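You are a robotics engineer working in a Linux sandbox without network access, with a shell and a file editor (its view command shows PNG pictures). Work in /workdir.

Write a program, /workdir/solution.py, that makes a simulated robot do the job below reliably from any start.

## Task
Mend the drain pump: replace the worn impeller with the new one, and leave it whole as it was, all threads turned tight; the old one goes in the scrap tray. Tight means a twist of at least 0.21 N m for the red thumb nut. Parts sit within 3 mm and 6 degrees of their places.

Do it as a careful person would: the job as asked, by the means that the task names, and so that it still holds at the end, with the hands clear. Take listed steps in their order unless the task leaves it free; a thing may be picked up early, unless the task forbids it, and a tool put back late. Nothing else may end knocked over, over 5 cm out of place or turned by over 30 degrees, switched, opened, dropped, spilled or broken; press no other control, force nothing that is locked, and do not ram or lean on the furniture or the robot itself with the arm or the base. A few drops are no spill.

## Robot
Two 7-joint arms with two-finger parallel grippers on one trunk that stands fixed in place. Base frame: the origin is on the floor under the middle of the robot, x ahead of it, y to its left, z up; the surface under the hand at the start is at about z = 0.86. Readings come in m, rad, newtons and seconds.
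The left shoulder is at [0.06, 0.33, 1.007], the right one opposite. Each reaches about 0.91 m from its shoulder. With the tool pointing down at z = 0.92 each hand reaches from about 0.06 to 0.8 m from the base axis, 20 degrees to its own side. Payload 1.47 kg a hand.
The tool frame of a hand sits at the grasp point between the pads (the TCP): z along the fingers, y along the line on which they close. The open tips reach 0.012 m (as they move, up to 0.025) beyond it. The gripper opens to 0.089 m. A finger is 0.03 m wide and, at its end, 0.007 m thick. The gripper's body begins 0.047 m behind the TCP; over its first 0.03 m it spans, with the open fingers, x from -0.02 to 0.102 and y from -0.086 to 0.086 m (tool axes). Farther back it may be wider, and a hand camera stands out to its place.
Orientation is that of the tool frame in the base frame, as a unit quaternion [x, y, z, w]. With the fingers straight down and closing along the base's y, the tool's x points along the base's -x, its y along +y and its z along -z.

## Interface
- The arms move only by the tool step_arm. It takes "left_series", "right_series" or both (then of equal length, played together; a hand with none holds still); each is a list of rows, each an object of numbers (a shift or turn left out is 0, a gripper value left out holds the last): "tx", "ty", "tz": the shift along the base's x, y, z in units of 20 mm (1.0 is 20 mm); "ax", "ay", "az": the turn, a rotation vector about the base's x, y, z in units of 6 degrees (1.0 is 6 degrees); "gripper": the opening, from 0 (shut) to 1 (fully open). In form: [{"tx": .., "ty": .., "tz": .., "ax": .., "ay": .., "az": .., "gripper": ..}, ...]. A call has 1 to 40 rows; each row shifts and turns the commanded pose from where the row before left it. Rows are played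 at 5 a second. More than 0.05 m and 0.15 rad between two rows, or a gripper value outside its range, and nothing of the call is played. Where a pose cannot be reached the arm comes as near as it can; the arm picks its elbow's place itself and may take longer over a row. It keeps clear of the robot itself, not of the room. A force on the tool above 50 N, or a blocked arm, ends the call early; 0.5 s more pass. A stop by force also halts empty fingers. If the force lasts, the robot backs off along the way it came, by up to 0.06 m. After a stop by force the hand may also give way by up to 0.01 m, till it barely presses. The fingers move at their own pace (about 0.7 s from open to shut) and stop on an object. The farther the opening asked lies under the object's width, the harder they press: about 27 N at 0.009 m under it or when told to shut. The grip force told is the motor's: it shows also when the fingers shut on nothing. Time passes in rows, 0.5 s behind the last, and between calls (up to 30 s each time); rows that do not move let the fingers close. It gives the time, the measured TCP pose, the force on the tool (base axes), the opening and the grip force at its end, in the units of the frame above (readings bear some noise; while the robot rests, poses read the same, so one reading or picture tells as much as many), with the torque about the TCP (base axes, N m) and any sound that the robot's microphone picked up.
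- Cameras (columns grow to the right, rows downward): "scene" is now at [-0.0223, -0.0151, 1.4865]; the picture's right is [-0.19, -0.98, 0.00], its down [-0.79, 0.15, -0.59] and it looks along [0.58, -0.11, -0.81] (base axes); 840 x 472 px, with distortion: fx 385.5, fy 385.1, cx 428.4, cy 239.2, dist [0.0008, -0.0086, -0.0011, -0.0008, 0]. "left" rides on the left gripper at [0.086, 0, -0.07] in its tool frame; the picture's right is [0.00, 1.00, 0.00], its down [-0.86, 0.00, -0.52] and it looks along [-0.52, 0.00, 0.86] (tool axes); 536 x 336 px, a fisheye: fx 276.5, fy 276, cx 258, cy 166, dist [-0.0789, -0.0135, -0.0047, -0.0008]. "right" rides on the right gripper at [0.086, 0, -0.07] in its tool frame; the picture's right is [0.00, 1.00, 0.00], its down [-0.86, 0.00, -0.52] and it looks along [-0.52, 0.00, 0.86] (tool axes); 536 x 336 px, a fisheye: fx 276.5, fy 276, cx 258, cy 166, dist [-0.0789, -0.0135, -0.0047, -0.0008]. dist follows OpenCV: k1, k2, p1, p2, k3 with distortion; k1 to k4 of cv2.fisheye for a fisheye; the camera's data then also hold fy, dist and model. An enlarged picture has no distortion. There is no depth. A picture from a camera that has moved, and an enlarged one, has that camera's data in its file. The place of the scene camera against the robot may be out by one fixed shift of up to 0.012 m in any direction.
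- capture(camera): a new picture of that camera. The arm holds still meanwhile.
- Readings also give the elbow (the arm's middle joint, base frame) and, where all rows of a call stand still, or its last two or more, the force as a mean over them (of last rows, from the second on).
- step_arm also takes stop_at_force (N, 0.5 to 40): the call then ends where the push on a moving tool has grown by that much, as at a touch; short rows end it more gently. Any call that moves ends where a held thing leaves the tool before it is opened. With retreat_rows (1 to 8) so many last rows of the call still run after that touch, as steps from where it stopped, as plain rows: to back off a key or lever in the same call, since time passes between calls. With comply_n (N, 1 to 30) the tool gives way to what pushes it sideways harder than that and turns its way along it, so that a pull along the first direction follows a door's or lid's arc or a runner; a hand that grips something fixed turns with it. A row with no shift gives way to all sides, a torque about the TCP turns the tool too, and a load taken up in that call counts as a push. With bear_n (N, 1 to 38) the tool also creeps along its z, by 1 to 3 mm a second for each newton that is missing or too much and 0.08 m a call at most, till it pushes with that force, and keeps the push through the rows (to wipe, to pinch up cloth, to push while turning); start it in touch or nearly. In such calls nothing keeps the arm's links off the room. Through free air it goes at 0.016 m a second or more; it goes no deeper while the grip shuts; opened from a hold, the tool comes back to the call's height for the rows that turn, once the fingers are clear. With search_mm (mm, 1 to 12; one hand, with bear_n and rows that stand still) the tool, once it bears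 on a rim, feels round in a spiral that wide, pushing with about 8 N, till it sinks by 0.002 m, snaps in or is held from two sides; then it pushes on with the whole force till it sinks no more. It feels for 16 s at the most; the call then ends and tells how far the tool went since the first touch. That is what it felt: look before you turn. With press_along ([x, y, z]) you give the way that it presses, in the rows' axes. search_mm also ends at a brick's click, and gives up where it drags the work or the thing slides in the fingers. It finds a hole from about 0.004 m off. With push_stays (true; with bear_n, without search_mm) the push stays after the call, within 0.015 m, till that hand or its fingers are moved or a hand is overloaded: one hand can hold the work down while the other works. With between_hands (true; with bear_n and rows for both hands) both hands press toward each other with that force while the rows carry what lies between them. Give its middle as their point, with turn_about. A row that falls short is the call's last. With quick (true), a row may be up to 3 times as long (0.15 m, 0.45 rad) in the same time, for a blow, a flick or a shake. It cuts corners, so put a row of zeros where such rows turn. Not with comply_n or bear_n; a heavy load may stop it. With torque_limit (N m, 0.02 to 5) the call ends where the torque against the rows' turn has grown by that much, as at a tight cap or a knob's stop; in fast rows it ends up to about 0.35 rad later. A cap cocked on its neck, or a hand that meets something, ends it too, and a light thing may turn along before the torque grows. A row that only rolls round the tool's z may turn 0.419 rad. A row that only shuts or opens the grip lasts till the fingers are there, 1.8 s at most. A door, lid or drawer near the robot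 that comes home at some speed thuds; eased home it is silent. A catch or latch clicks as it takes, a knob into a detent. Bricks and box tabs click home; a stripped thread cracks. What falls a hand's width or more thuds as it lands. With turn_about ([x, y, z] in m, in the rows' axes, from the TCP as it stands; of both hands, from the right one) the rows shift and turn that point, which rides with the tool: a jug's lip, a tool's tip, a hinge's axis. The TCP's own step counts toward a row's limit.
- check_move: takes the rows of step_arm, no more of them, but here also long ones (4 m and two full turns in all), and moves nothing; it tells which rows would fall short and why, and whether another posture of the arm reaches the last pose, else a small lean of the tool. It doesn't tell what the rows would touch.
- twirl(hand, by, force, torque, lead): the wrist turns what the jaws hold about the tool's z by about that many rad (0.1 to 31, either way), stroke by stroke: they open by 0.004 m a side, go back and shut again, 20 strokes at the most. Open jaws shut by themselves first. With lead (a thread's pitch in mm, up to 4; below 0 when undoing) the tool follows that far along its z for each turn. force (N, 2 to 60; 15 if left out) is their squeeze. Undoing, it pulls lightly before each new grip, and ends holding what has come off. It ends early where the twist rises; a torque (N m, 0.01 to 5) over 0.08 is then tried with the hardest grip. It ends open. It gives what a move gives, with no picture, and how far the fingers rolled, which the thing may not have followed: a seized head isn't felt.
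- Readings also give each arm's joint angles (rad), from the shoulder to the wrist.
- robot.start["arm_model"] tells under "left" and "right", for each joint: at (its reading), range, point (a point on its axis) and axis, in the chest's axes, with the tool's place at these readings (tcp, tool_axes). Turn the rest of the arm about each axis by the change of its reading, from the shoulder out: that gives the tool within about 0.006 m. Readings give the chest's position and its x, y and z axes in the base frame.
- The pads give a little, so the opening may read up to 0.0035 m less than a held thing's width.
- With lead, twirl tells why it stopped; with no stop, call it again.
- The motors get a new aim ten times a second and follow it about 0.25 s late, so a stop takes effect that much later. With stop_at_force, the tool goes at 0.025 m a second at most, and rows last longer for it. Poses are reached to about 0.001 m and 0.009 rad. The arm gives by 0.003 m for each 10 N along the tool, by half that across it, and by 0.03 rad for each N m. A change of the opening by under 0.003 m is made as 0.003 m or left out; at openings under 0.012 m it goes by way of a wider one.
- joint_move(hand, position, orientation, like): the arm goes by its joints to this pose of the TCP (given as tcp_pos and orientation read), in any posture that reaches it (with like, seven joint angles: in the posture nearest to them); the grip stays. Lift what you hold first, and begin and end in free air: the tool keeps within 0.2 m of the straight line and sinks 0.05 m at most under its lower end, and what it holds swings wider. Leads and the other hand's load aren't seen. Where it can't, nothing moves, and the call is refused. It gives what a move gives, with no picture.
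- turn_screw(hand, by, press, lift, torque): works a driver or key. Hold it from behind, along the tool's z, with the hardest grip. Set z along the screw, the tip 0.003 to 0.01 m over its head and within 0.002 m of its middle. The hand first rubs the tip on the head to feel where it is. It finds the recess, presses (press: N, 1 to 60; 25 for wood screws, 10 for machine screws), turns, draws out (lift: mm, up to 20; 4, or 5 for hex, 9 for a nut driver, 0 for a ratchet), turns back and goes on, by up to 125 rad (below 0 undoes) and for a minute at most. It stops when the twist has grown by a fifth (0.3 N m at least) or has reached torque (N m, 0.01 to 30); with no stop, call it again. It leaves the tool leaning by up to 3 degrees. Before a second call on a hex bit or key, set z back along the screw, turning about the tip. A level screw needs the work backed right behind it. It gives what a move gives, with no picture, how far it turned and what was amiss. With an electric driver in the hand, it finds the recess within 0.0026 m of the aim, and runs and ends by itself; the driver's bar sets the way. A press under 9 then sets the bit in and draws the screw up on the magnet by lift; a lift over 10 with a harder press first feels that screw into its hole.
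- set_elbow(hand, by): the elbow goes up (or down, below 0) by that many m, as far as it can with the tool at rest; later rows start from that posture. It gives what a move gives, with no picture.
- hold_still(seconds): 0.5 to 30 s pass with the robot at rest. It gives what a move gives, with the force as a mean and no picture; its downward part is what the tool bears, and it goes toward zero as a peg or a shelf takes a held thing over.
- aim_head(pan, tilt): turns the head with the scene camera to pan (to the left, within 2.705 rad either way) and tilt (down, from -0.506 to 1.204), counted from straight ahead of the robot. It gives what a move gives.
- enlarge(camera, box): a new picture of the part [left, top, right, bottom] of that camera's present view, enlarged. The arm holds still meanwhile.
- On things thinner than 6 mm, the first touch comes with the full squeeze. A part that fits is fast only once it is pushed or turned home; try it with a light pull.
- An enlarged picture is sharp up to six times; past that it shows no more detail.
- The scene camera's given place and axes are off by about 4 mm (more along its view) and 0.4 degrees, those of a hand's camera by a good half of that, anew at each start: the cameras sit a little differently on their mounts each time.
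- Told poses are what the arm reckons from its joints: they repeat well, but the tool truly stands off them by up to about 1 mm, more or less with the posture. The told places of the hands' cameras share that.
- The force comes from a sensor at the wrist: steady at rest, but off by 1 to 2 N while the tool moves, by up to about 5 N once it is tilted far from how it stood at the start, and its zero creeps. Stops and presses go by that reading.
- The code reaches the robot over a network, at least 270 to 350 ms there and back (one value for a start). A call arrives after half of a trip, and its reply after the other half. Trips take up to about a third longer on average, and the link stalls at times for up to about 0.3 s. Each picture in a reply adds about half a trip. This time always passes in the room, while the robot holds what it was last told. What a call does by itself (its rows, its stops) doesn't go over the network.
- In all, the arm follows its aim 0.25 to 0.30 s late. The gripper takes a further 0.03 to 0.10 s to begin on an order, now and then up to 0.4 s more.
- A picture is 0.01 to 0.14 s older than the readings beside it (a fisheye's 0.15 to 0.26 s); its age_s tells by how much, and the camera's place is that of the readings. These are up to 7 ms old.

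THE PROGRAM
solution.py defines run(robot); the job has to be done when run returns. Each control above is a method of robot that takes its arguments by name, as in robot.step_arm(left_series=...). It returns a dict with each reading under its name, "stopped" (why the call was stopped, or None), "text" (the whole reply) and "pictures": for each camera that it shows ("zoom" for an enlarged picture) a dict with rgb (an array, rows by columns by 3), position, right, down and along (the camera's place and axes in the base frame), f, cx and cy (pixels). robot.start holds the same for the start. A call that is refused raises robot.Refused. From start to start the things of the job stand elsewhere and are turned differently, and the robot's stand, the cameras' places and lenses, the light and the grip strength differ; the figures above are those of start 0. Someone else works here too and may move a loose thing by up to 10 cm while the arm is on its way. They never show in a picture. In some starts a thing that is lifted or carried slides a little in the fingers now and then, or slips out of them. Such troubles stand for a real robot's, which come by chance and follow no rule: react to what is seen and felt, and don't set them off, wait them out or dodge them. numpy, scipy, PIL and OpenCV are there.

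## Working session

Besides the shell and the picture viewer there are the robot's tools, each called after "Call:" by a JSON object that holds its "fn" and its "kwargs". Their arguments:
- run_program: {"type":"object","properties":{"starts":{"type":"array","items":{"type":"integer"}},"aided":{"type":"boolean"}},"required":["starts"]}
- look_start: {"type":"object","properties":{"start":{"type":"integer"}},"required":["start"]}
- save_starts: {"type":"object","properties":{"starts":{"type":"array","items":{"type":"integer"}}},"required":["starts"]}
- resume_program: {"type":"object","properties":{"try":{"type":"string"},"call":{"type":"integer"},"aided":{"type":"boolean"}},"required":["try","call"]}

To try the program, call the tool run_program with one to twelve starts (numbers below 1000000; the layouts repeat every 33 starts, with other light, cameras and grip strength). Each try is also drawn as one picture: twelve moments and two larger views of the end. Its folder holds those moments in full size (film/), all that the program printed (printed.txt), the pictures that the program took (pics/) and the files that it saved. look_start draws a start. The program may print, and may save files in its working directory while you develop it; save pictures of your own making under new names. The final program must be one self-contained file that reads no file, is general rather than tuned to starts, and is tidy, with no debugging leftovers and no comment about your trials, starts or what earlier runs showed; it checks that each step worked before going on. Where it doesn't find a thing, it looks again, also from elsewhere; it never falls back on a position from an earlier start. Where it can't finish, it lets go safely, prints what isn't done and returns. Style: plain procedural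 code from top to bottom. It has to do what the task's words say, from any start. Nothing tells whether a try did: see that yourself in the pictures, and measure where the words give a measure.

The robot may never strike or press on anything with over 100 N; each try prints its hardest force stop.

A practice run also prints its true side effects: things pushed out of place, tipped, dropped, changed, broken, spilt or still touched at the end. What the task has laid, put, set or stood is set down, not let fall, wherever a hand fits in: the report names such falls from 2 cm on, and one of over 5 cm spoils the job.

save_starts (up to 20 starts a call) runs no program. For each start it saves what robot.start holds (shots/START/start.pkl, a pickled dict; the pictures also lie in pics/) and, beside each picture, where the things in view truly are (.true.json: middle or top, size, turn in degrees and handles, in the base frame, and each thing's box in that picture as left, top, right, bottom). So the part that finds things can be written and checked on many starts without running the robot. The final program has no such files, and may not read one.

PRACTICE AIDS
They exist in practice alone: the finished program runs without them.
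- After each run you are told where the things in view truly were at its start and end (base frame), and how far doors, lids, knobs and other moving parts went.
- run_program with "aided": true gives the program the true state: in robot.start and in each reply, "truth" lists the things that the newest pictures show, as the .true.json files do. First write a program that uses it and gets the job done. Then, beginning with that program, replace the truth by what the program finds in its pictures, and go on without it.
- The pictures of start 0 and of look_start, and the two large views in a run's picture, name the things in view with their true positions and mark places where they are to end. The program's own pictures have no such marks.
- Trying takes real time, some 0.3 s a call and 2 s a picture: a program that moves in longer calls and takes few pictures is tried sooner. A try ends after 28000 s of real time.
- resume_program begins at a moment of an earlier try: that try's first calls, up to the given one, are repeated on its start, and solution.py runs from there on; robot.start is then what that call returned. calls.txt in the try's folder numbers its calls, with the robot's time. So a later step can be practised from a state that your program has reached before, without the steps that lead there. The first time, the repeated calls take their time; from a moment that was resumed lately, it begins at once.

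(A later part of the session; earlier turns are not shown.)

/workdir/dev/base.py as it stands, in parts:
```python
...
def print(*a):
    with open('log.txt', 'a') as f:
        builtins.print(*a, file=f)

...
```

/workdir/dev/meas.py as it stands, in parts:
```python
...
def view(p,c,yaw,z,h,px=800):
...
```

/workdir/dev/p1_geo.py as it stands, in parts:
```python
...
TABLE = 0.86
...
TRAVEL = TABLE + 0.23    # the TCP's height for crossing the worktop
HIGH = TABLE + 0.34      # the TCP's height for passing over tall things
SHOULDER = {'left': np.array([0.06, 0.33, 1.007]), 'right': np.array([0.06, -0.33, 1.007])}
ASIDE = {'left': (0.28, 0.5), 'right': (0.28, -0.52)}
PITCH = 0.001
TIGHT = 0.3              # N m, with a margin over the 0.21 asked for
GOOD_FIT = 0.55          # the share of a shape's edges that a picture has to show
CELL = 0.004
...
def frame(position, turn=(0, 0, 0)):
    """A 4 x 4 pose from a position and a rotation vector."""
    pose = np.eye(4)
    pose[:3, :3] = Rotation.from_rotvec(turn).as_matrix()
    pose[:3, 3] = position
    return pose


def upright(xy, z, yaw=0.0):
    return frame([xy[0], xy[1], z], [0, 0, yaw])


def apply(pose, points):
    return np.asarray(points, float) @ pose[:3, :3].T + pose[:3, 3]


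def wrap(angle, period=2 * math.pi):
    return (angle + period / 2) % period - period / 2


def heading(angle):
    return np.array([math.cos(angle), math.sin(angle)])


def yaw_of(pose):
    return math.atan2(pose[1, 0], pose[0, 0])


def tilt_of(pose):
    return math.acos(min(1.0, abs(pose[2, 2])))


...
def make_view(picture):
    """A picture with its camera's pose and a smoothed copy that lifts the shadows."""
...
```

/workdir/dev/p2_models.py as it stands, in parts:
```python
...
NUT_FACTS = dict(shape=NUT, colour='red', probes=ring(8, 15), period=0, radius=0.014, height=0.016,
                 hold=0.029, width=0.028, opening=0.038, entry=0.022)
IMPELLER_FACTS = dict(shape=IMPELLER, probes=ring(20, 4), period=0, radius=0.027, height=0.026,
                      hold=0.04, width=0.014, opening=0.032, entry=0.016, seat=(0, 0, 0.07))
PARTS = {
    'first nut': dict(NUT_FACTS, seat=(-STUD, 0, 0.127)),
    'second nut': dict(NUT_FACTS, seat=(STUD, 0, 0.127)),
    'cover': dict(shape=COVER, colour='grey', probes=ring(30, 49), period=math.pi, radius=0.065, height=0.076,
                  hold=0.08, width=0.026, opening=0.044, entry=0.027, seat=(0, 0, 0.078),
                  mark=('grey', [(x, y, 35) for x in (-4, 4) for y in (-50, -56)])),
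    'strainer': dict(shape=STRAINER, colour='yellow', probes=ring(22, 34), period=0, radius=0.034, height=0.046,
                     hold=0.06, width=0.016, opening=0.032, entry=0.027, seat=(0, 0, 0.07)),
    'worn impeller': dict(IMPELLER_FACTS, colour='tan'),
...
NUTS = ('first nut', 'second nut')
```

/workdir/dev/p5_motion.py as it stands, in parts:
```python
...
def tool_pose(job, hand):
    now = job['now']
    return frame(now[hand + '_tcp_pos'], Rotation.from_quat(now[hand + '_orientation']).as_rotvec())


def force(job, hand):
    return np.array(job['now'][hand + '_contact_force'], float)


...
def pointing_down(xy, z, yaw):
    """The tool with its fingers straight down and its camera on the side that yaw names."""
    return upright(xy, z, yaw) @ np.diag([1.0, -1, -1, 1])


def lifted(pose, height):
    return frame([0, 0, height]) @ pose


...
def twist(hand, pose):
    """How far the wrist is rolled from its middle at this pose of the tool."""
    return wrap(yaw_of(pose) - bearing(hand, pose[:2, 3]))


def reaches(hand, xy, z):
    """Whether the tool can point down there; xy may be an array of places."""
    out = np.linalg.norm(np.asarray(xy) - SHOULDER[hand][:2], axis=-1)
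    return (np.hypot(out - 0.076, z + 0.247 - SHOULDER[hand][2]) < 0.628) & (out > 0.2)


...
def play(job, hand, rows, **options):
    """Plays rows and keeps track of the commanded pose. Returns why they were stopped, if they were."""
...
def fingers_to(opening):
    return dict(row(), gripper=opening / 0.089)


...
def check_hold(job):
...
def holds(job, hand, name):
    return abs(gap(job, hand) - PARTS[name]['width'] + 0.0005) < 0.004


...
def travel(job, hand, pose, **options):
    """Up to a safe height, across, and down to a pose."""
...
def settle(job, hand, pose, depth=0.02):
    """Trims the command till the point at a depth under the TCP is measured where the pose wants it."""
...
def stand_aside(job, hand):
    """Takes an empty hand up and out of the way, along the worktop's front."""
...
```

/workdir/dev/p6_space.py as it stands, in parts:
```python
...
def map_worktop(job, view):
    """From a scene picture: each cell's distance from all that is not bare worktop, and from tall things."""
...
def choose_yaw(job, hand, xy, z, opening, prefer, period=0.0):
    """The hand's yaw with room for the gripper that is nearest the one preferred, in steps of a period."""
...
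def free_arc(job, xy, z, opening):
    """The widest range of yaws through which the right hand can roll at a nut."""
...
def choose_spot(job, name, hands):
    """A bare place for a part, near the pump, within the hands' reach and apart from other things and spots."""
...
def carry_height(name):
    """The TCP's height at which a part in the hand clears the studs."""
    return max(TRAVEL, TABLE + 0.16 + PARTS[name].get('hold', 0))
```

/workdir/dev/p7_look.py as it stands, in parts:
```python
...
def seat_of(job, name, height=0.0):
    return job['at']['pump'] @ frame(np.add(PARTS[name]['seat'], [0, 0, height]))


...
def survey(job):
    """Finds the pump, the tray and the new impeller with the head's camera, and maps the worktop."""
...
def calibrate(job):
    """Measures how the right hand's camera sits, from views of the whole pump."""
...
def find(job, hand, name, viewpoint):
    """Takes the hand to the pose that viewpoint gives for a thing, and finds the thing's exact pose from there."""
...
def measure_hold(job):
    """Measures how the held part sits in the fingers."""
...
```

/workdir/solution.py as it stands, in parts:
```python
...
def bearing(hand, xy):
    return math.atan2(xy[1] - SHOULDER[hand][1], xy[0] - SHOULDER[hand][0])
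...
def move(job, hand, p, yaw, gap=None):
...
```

```bash
cd /workdir && cat > dev/p8_job.py <<'E'


# ---------------------------------------------------------------- taking and placing

def grasp_pose(job, hand, name):
    """Where the tool takes hold of a part, in the pump or outside it."""
    part = PARTS[name]
    at = seat_of(job, name, job['fitted'][name]) if name in job['fitted'] else job['at'][name]
    xy, z = at[:2, 3], at[2, 3] + part['hold']
    if name in job['fitted'] or name == 'cover':
        prefer = yaw_of(at) + part['side']
    else:
        prefer = yaw_of(at) + job['sides'].get(name, bearing(hand, xy) - yaw_of(at))
    return pointing_down(xy, z, choose_yaw(job, hand, xy, z, part['opening'], prefer))


def over(pose, z, back=0.0):
    """A pose of the tool at another height, drawn back from its camera's side."""
    return pointing_down(pose[:2, 3] - back * heading(yaw_of(pose)), z, yaw_of(pose))


def reach_down(job, hand, pose, opening):
    """Lowers open fingers round a part, feeling the last of the way."""
    travel(job, hand, lifted(pose, 0.022), opening=opening)
    if move(job, hand, pose, stride=0.005, stop_at_force=6):
        raise RuntimeError('the fingers met something on their way down')
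    settle(job, hand, pose)


def close_on(job, hand, name, at):
    play(job, hand, [fingers_to(PARTS[name]['width'] - 0.011), row()])
    if not holds(job, hand, name):
        raise RuntimeError(f'the fingers missed the {name}')
    job['held'] = dict(hand=hand, name=name, grip=np.linalg.inv(tool_pose(job, hand)) @ at)
    job['at'][name] = at
    job['sides'][name] = yaw_of(tool_pose(job, hand)) - yaw_of(at)


def release(job, hand, name):
    play(job, hand, [fingers_to(PARTS[name]['opening']), row()])
    job['held'] = None
    go(job, hand, lifted(job['aim'][hand], 0.03), stride=0.015)


def pick_up(job, hand, name):
    """Takes a loose part, unless this hand has it already."""
    if job['held']:
        return
    opening = PARTS[name]['opening']
    find(job, hand, name, lambda: (over(grasp_pose(job, hand, name), TRAVEL), opening))
    find(job, hand, name, lambda: (lifted(grasp_pose(job, hand, name), 0.045), opening))
    reach_down(job, hand, grasp_pose(job, hand, name), opening)
    close_on(job, hand, name, job['at'][name])
    go(job, hand, lifted(job['aim'][hand], 0.02), stride=0.01)


def set_down(job, xy, floor):
    """Stands the held part on the worktop or in the tray."""
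    hand, name = job['held']['hand'], job['held']['name']
    part = PARTS[name]
    z = floor + part['hold']
    yaw = choose_yaw(job, hand, xy, z, part['opening'], bearing(hand, xy))
    travel(job, hand, pointing_down(xy, z + 0.04, yaw))
    measure_hold(job)
    pose = placing_pose(job, xy, floor, yaw)
    go(job, hand, lifted(pose, 0.005), stride=0.015, stop_at_force=6)
    move(job, hand, lifted(pose, -0.003), stride=0.001, stop_at_force=3)
    check_hold(job)
    at = tool_pose(job, hand) @ job['held']['grip']
    log('set down', name, np.round(at[:3, 3], 4))  #D
    if at[2, 3] > floor + 0.004:
        raise RuntimeError(f'something lies under the {name}')
    job['at'][name] = upright(at[:2, 3], floor, yaw_of(at))
    release(job, hand, name)


def placing_pose(job, xy, z, yaw):
    """The tool's pose, at about this yaw, with which the held part stands upright with its foot at xy, z."""
    grip = job['held']['grip']
    return upright(xy, z, yaw_of(pointing_down(xy, z, yaw) @ grip)) @ np.linalg.inv(grip)


def put_aside(job, name, hands=('right',)):
    job['spots'][name] = choose_spot(job, name, hands)
    set_down(job, job['spots'][name], TABLE)


def take_out(job, name):
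    """Lifts the cover, the strainer or the worn impeller out of the pump."""
    hand, part = 'right', PARTS[name]
    find(job, hand, 'pump', lambda: (over(grasp_pose(job, hand, name), TRAVEL - 0.02, 0.01), part['opening']))
    pose = grasp_pose(job, hand, name)
    go(job, hand, over(pose, TRAVEL - 0.02))
    reach_down(job, hand, pose, part['opening'])
    close_on(job, hand, name, seat_of(job, name, job['fitted'][name]))
    draw_out(job, name)


def draw_out(job, name):
    hand = job['held']['hand']
    pose = job['aim'][hand]
    stopped = move(job, hand, lifted(pose, PARTS[name]['entry'] + 0.004), stride=0.003, stop_at_force=14)
    if stopped:
        go(job, hand, pose, stride=0.003)
        release(job, hand, name)
        raise RuntimeError(f'the {name} does not come out')
    del job['fitted'][name]
    go(job, hand, over(pose, carry_height(name)), stride=0.015)


def seating_pose(job, name, height=0.0):
    """The tool's pose that puts the held part on its seat."""
    part, seat = PARTS[name], seat_of(job, name, height)
    xy, z = seat[:2, 3], seat[2, 3] + part['hold']
    side = yaw_of(pointing_down(xy, z, 0) @ job['held']['grip'])
    if name in NUTS:
        yaw = np.mean(free_arc(job, xy, z, part['opening']))
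    elif name == 'cover':
        yaw = yaw_of(seat) - side
    else:
        yaws = yaw_of(seat) - side + np.arange(0, 2 * math.pi, part['period'] or 2 * math.pi)
        prefer = min(yaws, key=lambda option: abs(wrap(option - yaw_of(seat) - part['side'])))
        yaw = choose_yaw(job, 'right', xy, z, part['opening'], prefer, part['period'])
    return placing_pose(job, xy, seat[2, 3], yaw)


def lower_into_pump(job, name, rest, push):
    """Lowers the held part until it rests at that height over its seat; if it catches, it is aimed anew."""
    hand, part = 'right', PARTS[name]
    for attempt in range(7):
        find(job, hand, 'pump', lambda: (over(seating_pose(job, name), carry_height(name), 0.03), None))
        measure_hold(job)
        pose = frame(np.append(0.0007 * (attempt > 1) * heading(2.4 * attempt), 0)) @ seating_pose(job, name)
        above = lifted(pose, part['entry'] + 0.003)
        go(job, hand, lifted(pose, carry_height(name) - pose[2, 3]), above, stride=0.02, stop_at_force=8)
        settle(job, hand, above, part['hold'] - part['lead'])
        start = job['aim'][hand]
        move(job, hand, lifted(start, rest - part['entry'] - 0.007), stride=0.002, stop_at_force=push)
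        check_hold(job)
        height = tool_pose(job, hand)[2, 3] - pose[2, 3]
        log('lowered', name, attempt, round(height * 1000, 1))  #D
        if height < rest + 0.002:
            return
        go(job, hand, lifted(job['aim'][hand], start[2, 3] - job['aim'][hand][2, 3]), stride=0.005)
    raise RuntimeError(f'the {name} does not go into its place')


def put_in(job, name):
    """Seats the new impeller, the strainer or the cover in the pump."""
    pick_up(job, 'right', name)
    lower_into_pump(job, name, 0.0, 7)
    job['fitted'][name] = 0.0
    job['spots'].pop(name, None)
    release(job, 'right', name)


# ---------------------------------------------------------------- the thumb nuts

def roll(job, angle, pace, **options):
    """Rolls the right hand about the vertical, rising and sinking with the thread."""
    count = math.ceil(abs(angle) / pace)
    rows = [row([0, 0, PITCH * angle / count / (2 * math.pi)], [0, 0, angle / count])] * count
    return play(job, 'right', rows, **options)


def roll_back(job, name, yaw):
    """Opens the fingers round a nut and rolls them to a yaw for the next stroke."""
    play(job, 'right', [fingers_to(PARTS[name]['opening']), row()])
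    pose = pointing_down(seat_of(job, name)[:2, 3], seat_of(job, name, job['fitted'][name])[2, 3] + PARTS[name]['hold'], yaw)
    angle = twist('right', pose) - twist('right', job['aim']['right'])
    count = math.ceil(abs(angle) / 0.41)
    if count:
        play(job, 'right', [row(turn=[0, 0, angle / count])] * count)
    move(job, 'right', pose)
    settle(job, 'right', pose)


def grip_nut(job, name):
    play(job, 'right', [fingers_to(PARTS[name]['width'] - 0.011), row()])
    if not holds(job, 'right', name):
        raise RuntimeError(f'the fingers missed the {name}')


def nut_arc(job, name):
    seat = seat_of(job, name)
    return free_arc(job, seat[:2, 3], seat[2, 3] + PARTS[name]['hold'], PARTS[name]['opening'])


def reach_nut(job, name, end):
    """Brings the open fingers round a nut at one end of their free arc, and returns that arc."""
    part = PARTS[name]

    def pose():
        seat = seat_of(job, name, job['fitted'][name])
        return pointing_down(seat[:2, 3], seat[2, 3] + part['hold'], nut_arc(job, name)[end])

    find(job, 'right', 'pump', lambda: (pointing_down(pose()[:2, 3], TRAVEL - 0.01, yaw_of(job['at']['pump']) + math.pi / 2), part['opening']))
    go(job, 'right', over(pose(), TRAVEL - 0.01))
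    reach_down(job, 'right', pose(), part['opening'])
    return nut_arc(job, name)


def unscrew(job, name):
    """Turns a nut off its stud and lifts it away."""
    low, high = reach_nut(job, name, 0)
    for _ in range(40):
        grip_nut(job, name)
        roll(job, high - low, 0.41)
        job['fitted'][name] = min(job['fitted'][name] + PITCH * (high - low) / (2 * math.pi), THREAD)
        if job['fitted'][name] > THREAD - PITCH:
            before = tool_pose(job, 'right')
            play(job, 'right', [row([0, 0, 0.0015]), row(), row()])
            if force(job, 'right')[2] > -1.5 and tool_pose(job, 'right')[2, 3] - before[2, 3] > 0.0007:
                close_on(job, 'right', name, upright(before[:2, 3], before[2, 3] - PARTS[name]['hold'], 0))
                return draw_out(job, name)
        roll_back(job, name, low)
    raise RuntimeError(f'the {name} does not come off')


def twist_on_nut(job):
    return job['now']['right_ft_torque'][2]


def screw_down(job, name, torque, arc):
    """Turns a nut, with the fingers round it, until it resists with that torque. Returns how far it turned."""
    low, high = arc
    turned = 0.0
    for _ in range(40):
        if wrap(yaw_of(job['aim']['right']) - (low + high) / 2) < (low - high) / 2 + 0.3:
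            roll_back(job, name, high)
        play(job, 'right', [row(), row()])
        zero = twist_on_nut(job)
        grip_nut(job, name)
        start = twist('right', tool_pose(job, 'right'))
        room = wrap(yaw_of(job['aim']['right']) - (low + high) / 2) + (high - low) / 2
        if job['fitted'][name] > 1.3 * PITCH:
            stopped = roll(job, -room, 0.41)
        else:
            stopped = roll(job, -room, 0.1, torque_limit=torque)
        angle = start - twist('right', tool_pose(job, 'right'))
        turned += angle
        job['fitted'][name] = max(0.0, job['fitted'][name] - PITCH * angle / (2 * math.pi))
        play(job, 'right', [row(), row(), row()])
        log('screw', name, round(angle, 2), round(turned / 6.283, 2), twist_on_nut(job) - zero, stopped)  #D
        if stopped and twist_on_nut(job) - zero > 0.8 * torque:
            return turned
        roll_back(job, name, high)
    raise RuntimeError(f'the {name} does not get tight')


def screw_on(job, name):
    """Puts a nut on its stud and turns it down till it is snug."""
    if name in job['fitted']:
        arc = reach_nut(job, name, 1)
    else:
        pick_up(job, 'right', name)
        lower_into_pump(job, name, THREAD, 4)
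        job['fitted'][name], job['held'] = THREAD, None
        job['spots'].pop(name, None)
        arc = nut_arc(job, name)
        roll_back(job, name, arc[1])
    screw_down(job, name, 0.08, arc)
    release(job, 'right', name)


def tighten(job):
    """Tightens the nuts in turn until neither gives any more."""
    for round_ in range(2):
        for name in reversed(NUTS):
            screw_down(job, name, TIGHT, reach_nut(job, name, 1))
            release(job, 'right', name)


# ---------------------------------------------------------------- the job

def remove(job, name):
    """Takes a part out of the pump and stands it on the worktop."""
    if name not in job['fitted']:
        pick_up(job, 'right', name)
    elif name in NUTS:
        unscrew(job, name)
    else:
        take_out(job, name)
    put_aside(job, name)


def hand_for(job, name):
    return 'right' if reaches('right', job['at'][name][:2, 3], TRAVEL + 0.01) else 'left'


def scrap_worn(job):
    """Brings the worn impeller to the tray, by way of the worktop if only the left hand reaches it."""
    name = 'worn impeller'
    if name in job['fitted']:
        take_out(job, name)
    hand = hand_for(job, 'tray')
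    if not job['held']:
        pick_up(job, hand if reaches(hand, job['at'][name][:2, 3], TRAVEL) else hand_for(job, name), name)
    if job['held']['hand'] != hand:
        put_aside(job, name, SHOULDER)
        pick_up(job, hand, name)
    tray = lambda: job['at']['tray'][:2, 3]
    find(job, hand, 'tray', lambda: (over(pointing_down(tray(), 0, bearing(hand, tray())), TRAVEL, 0.04), None))
    set_down(job, tray(), TABLE + 0.004)
    job['spots'].pop(name, None)


def fit_new(job):
    name = 'new impeller'
    if job['held']['hand'] == 'left' if job['held'] else hand_for(job, name) == 'left':
        pick_up(job, 'left', name)
        put_aside(job, name, SHOULDER)
    put_in(job, name)


def prepare(job):
    """Clears the head's view, finds the things and measures the right hand's camera."""
    for hand, sense in (('left', -1), ('right', 1)):
        rise = max(0.0, HIGH + 0.02 - job['aim'][hand][2, 3])
        inward = sense * math.copysign(0.14, job['now'][hand + '_joint angles'][6])
        play(job, hand, [row([0, 0, rise / 3], [0, 0, inward])] * 3)
        stand_aside(job, hand)
    survey(job)
    job['scene shift'] = shift = calibrate(job)
    for name in ('tray', 'new impeller'):
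        job['at'][name] = frame(shift) @ job['at'][name]
    map_worktop(job, dict(job['survey'], pose=frame(shift) @ job['survey']['pose']))


def back_off(job):
    """After a hitch: lifts the working hand straight up, opened unless it carries a part."""
    hand = job['working']
    if hand:
        job['aim'][hand] = tool_pose(job, hand)
        if not job['held']:
            play(job, hand, [fingers_to(0.04), row()])
        move(job, hand, lifted(job['aim'][hand], max(0.0, TRAVEL - job['aim'][hand][2, 3])), stride=0.015, stop_at_force=12)


def new_job(robot):
    job = dict(robot=robot, now=robot.start, aim={}, camera={}, at={}, spots={}, sides={}, lost=set(), held=None,
               working=None, fitted=dict.fromkeys(('worn impeller', 'strainer', 'cover') + NUTS, 0.0))
    job['scene shift'] = np.zeros(3)
    for hand in SHOULDER:
        job['aim'][hand] = tool_pose(job, hand)
        lens = make_view(robot.start['pictures'][hand])
        job['camera'][hand] = dict(lens=lens, mount=np.linalg.inv(job['aim'][hand]) @ lens['told'], error=np.zeros(6))
    return job


def run(robot):
    steps = [('find the things', prepare)]
    steps += [(f'take off the {name}', remove, name) for name in NUTS + ('cover', 'strainer')]
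    steps += [('put the worn impeller in the tray', scrap_worn), ('fit the new impeller', fit_new)]
    steps += [(f'put back the {name}', put_in, name) for name in ('strainer', 'cover')]
    steps += [(f'screw on the {name}', screw_on, name) for name in NUTS] + [('tighten the nuts', tighten)]
    robot, job = debug_begin(robot)  #D
    if job is None:  #D
        job = new_job(robot)  #D
    #F job = new_job(robot)
    for number, (title, step, *arguments) in enumerate(steps):
        if debug_step(job, number, title): continue  #D
        for _ in range(4):
            try:
                step(job, *arguments)
                break
            except (RuntimeError, robot.Refused) as trouble:
                print(f'{title}: {trouble}')
                debug_trouble(job, title, trouble)  #D
                back_off(job)
        else:
            print('Not done:', '; '.join(rest[0] for rest in steps[number:]))
            break
    if job['working']:
        stand_aside(job, job['working'])
    debug_end(job)  #D
E
cat > dev/debug.py <<'E'


import pickle, os, time, traceback, copy
DBG = dict(n=0, calls=0, truth=[], rec=[])
def log(*a):
    with open('log.txt', 'a') as f: print(*a, file=f)
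class Proxy:
    def __init__(s, r): s.r = r; s.Refused = r.Refused; s.start = r.start
    def __getattr__(s, k):
        def call(**kw):
            DBG['calls'] += 1
            out = getattr(s.r, k)(**kw)
            if out.get('pictures'): DBG['truth'] = out.get('truth', [])
            DBG['time'] = out.get('time', DBG.get('time'))
            return out
        return call
def debug_begin(robot):
    p = Proxy(robot); DBG['t0'] = time.time()
    if STATE:
        st = pickle.loads(STATE); job = st['job']; job['robot'] = p; DBG['from'] = st['step']; DBG['calls'] = st['calls']
        for c in job['camera'].values(): c['lens']['rgb'] = np.zeros((336, 536, 3), np.uint8)
        return p, job
    return p, None
def debug_step(job, number, title):
    if number < DBG.get('from', 0) or number > STOP_AFTER: return True
    log(f"===== step {number} {title} calls={DBG['calls']} t={DBG.get('time')} wall={time.time() - DBG['t0']:.0f}")
    j = {k: v for k, v in job.items() if k not in ('robot', 'view', 'survey')}
    j['now'] = {k: v for k, v in job['now'].items() if k not in ('pictures', 'truth', 'text', 'arm_model')}
    j['camera'] = {h: dict(c, lens={k: v for k, v in c['lens'].items() if k not in ('rgb', 'soft')}) for h, c in job['camera'].items()}
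    for k in ('bare', 'tall'):
        if k in j: j[k] = j[k].astype(np.float16)
    pickle.dump(dict(job=j, step=number, calls=DBG['calls']), open(f'state{number}.pkl', 'wb'))
def debug_trouble(job, title, trouble):
    log('!!!!! TROUBLE', title, trouble, [f'{f.name}:{f.lineno}' for f in traceback.extract_tb(trouble.__traceback__)][1:])
def debug_end(job):
    log(f"===== end calls={DBG['calls']} t={DBG.get('time')} wall={time.time() - DBG['t0']:.0f}")
def trace(job, hand, n, options):
    r = job['now']; T = tool_pose(job, hand)
    log(f"  [{DBG['calls']}] t={r['time']:.0f} {hand[0]} n={n} p={np.round(T[:3,3]*1000,1).tolist()} yaw={math.degrees(yaw_of(T)):.1f} e={np.round((T[:3,3]-job['aim'][hand][:3,3])*1000,1).tolist()} F={r[hand+'_contact_force']} T={r[hand+'_ft_torque']} g={r[hand+'_finger_gap']*1000:.1f} {options or ''} {(r['stopped'] or '')[:60]}")
TRUE = {'pump': 'drain pump motor', 'cover': 'pump cover', 'first nut': 'red thumb nut', 'second nut': 'red thumb nut', 'strainer': 'lint strainer', 'tray': 'scrap tray'}
def record(job, tag, name, view, shape, pose, share):
    DBG['n'] += 1; txt = ''
    part = PARTS[name]
    c = apply(pose, [0, -0.0105 * (name == 'cover'), part['height'] / 2])
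    ts = [t for t in DBG['truth'] if t['name'] == TRUE.get(name, name)]
    t = min(ts, key=lambda t: np.linalg.norm(t['centre'] - c), default=None)
    if t: txt = f"err={np.round((c - t['centre']) * 1000, 1).tolist()} dyaw={math.degrees(wrap(yaw_of(pose) - math.radians(t['yaw']), part['period'] or 6.283)):.1f} truetilt={t.get('tilt')}"
    log(f"  <{DBG['n']}> {tag} {name} share={share:.2f} at={np.round(pose[:3,3]*1000,1).tolist()} yaw={math.degrees(yaw_of(pose)):.1f} tilt={math.degrees(tilt_of(pose)):.1f} {txt}")
    v = {k: x for k, x in view.items() if k not in ('rgb', 'soft')}
    jpg = cv2.imencode('.jpg', view['rgb'][..., ::-1], [cv2.IMWRITE_JPEG_QUALITY, 97])[1]
    with open('rec.pkl', 'ab') as f:
        pickle.dump(dict(n=DBG['n'], tag=tag, name=name, view=v, jpg=jpg, shape=shape, pose=pose, share=share, truth=DBG['truth'], fitted=dict(job['fitted']), held=job['held']), f)
E
cat > dev/build.py <<'E'
"""build.py [final] [stop=N] [state=path]"""
import sys, re, glob, pickle, zlib, base64
args = dict(a.split('=') if '=' in a else (a, 1) for a in sys.argv[1:])
src = ''.join(open(f).read() for f in sorted(glob.glob('/workdir/dev/p[0-9]_*.py')))
lines = src.split('\n')
if 'final' in args:
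    lines = [l.replace('#F ', '') for l in lines if not l.endswith('#D')]
    out = '\n'.join(lines)
else:
    out = '\n'.join(l for l in lines if not l.strip().startswith('#F ')) + open('/workdir/dev/debug.py').read()
    out += f"\nSTOP_AFTER = {args.get('stop', 99)}\nSTATE = None\n"
    if 'state' in args:
        raw = open(args['state'], 'rb').read()
        print('resume at call', pickle.loads(raw)['calls'])
        out += f"import zlib, base64\nSTATE = zlib.decompress(base64.b64decode({base64.b64encode(zlib.compress(raw))!r}))\n"
    if 'extra' in args:
        out += open(args['extra']).read()
open('/workdir/solution.py', 'w').write(out)
compile(out, 'solution.py', 'exec'); print(len(out.split('\n')), 'lines')
E
python - <<'E'
import re
p='/workdir/dev/p2_models.py'; s=open(p).read()
s=s.replace("hold=0.029, width=0.028, opening=0.038, entry=0.022)","hold=0.029, width=0.028, opening=0.038, entry=0.022, lead=0)")
s=s.replace("opening=0.032, entry=0.016, seat=(0, 0, 0.07))","opening=0.032, entry=0.016, seat=(0, 0, 0.07),\n                      lead=0, side=0.75 * math.pi)")
s=s.replace("entry=0.027, seat=(0, 0, 0.078),","entry=0.027, seat=(0, 0, 0.078), lead=0.044, side=math.pi / 2,")
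s=s.replace("entry=0.027, seat=(0, 0, 0.07)),","entry=0.027, seat=(0, 0, 0.07), lead=0, side=0.75 * math.pi),")
open(p,'w').write(s)
p='/workdir/dev/p1_geo.py'; s=open(p).read()
s=s.replace("PITCH = 0.001\n","PITCH = 0.001\nTHREAD = 0.006           # how far over its seat a nut leaves the thread\n")
open(p,'w').write(s)
E
python dev/build.py stop=1
```

```text
1347 lines
```

Call:
{"fn": "run_program", "kwargs": {"starts": [4,1], "aided": true}}

```text
start 4: the program ran to its end; ended at 229 s after 114 calls; force stops 0; side effects: none; picture: runs/018_start4/film.png
truly, at the start (base frame, m): drain pump motor middle [0.386, -0.179, 0.934], turned -77.0 degrees; new impeller middle [0.308, 0.022, 0.877], turned 84.0 degrees; pump cover middle [0.375, -0.181, 0.976], turned -77.0 degrees; red thumb nut middle [0.374, -0.127, 0.995], turned -77.0 degrees; red thumb nut middle [0.397, -0.231, 0.995], turned -77.0 degrees; drain scrap top [0.435, 0.06, 0.864], turned 90.0 degrees; scrap tray middle [0.435, 0.06, 0.866], turned 90.0 degrees; spares dish middle [0.308, 0.022, 0.866], turned 84.0 degrees; silver bangle middle [0.55, 0.09, 0.864], turned 90.0 degrees; button back middle [0.529, -0.021, 0.862], turned 90.0 degrees; button back middle [0.518, -0.066, 0.862], turned 90.0 degrees; folded glasses middle [0.55, 0.23, 0.881], turned -100.0 degrees; cloth button shell middle [0.588, -0.002, 0.862], turned 90.0 degrees; cloth button shell middle [0.572, -0.048, 0.862], turned 90.0 degrees; button press ram middle [0.73, -0.12, 1.123], slid to -0.0 (shut 0.0, open 0.092); button back middle [0.547, -0.099, 0.862], turned 90.0 degrees
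truly, at the end (base frame, m): drain pump motor middle [0.386, -0.179, 0.934], turned -77.0 degrees; new impeller middle [0.308, 0.022, 0.877], turned 84.0 degrees; pump cover middle [0.375, -0.182, 0.976], turned -77.0 degrees; red thumb nut middle [0.261, -0.092, 0.868], turned 19.0 degrees; red thumb nut middle [0.397, -0.231, 0.995], turned -77.0 degrees; drain scrap top [0.435, 0.06, 0.864], turned 90.0 degrees; pump leaflet middle [0.351, -0.558, 0.993], turned -88.0 degrees; ironing press dial middle [0.469, 0.56, 0.893], turned to 0.0 degrees (shut 0.0, open 150.0)
truly, parts that move: button press ram slides from 0 (shut) to 92 (open) mm: -0 at the start, -0 to -0 on the way, -0 at the end; ironing press dial turns from 0 (shut) to 150 (open) degrees: 0 at the start, 0 to 0 on the way, 0 at the end

start 1: the program ran to its end; ended at 217 s after 107 calls; force stops 0; side effects: none; picture: runs/018_start1/film.png
truly, at the start (base frame, m): drain pump motor middle [0.385, -0.021, 0.934], turned -98.0 degrees; new impeller middle [0.402, 0.239, 0.877], turned 100.0 degrees; pump cover middle [0.374, -0.02, 0.976], turned -98.0 degrees; red thumb nut middle [0.392, 0.031, 0.995], turned -98.0 degrees; red thumb nut middle [0.378, -0.074, 0.995], turned -98.0 degrees; drain scrap top [0.535, 0.21, 0.864], turned 90.0 degrees; pump leaflet middle [0.439, -0.392, 0.993], turned -89.0 degrees; spares dish middle [0.402, 0.239, 0.866], turned 100.0 degrees; scrap tray middle [0.535, 0.21, 0.866], turned 90.0 degrees
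truly, at the end (base frame, m): drain pump motor middle [0.384, -0.021, 0.934], turned -97.0 degrees; new impeller middle [0.402, 0.239, 0.877], turned 100.0 degrees; pump cover middle [0.373, -0.02, 0.976], turned -97.0 degrees; red thumb nut middle [0.435, 0.132, 0.868], turned -12.0 degrees; red thumb nut middle [0.378, -0.074, 0.995], turned -97.0 degrees; drain scrap top [0.535, 0.21, 0.864], turned 90.0 degrees; pump leaflet middle [0.439, -0.392, 0.993], turned -89.0 degrees
```

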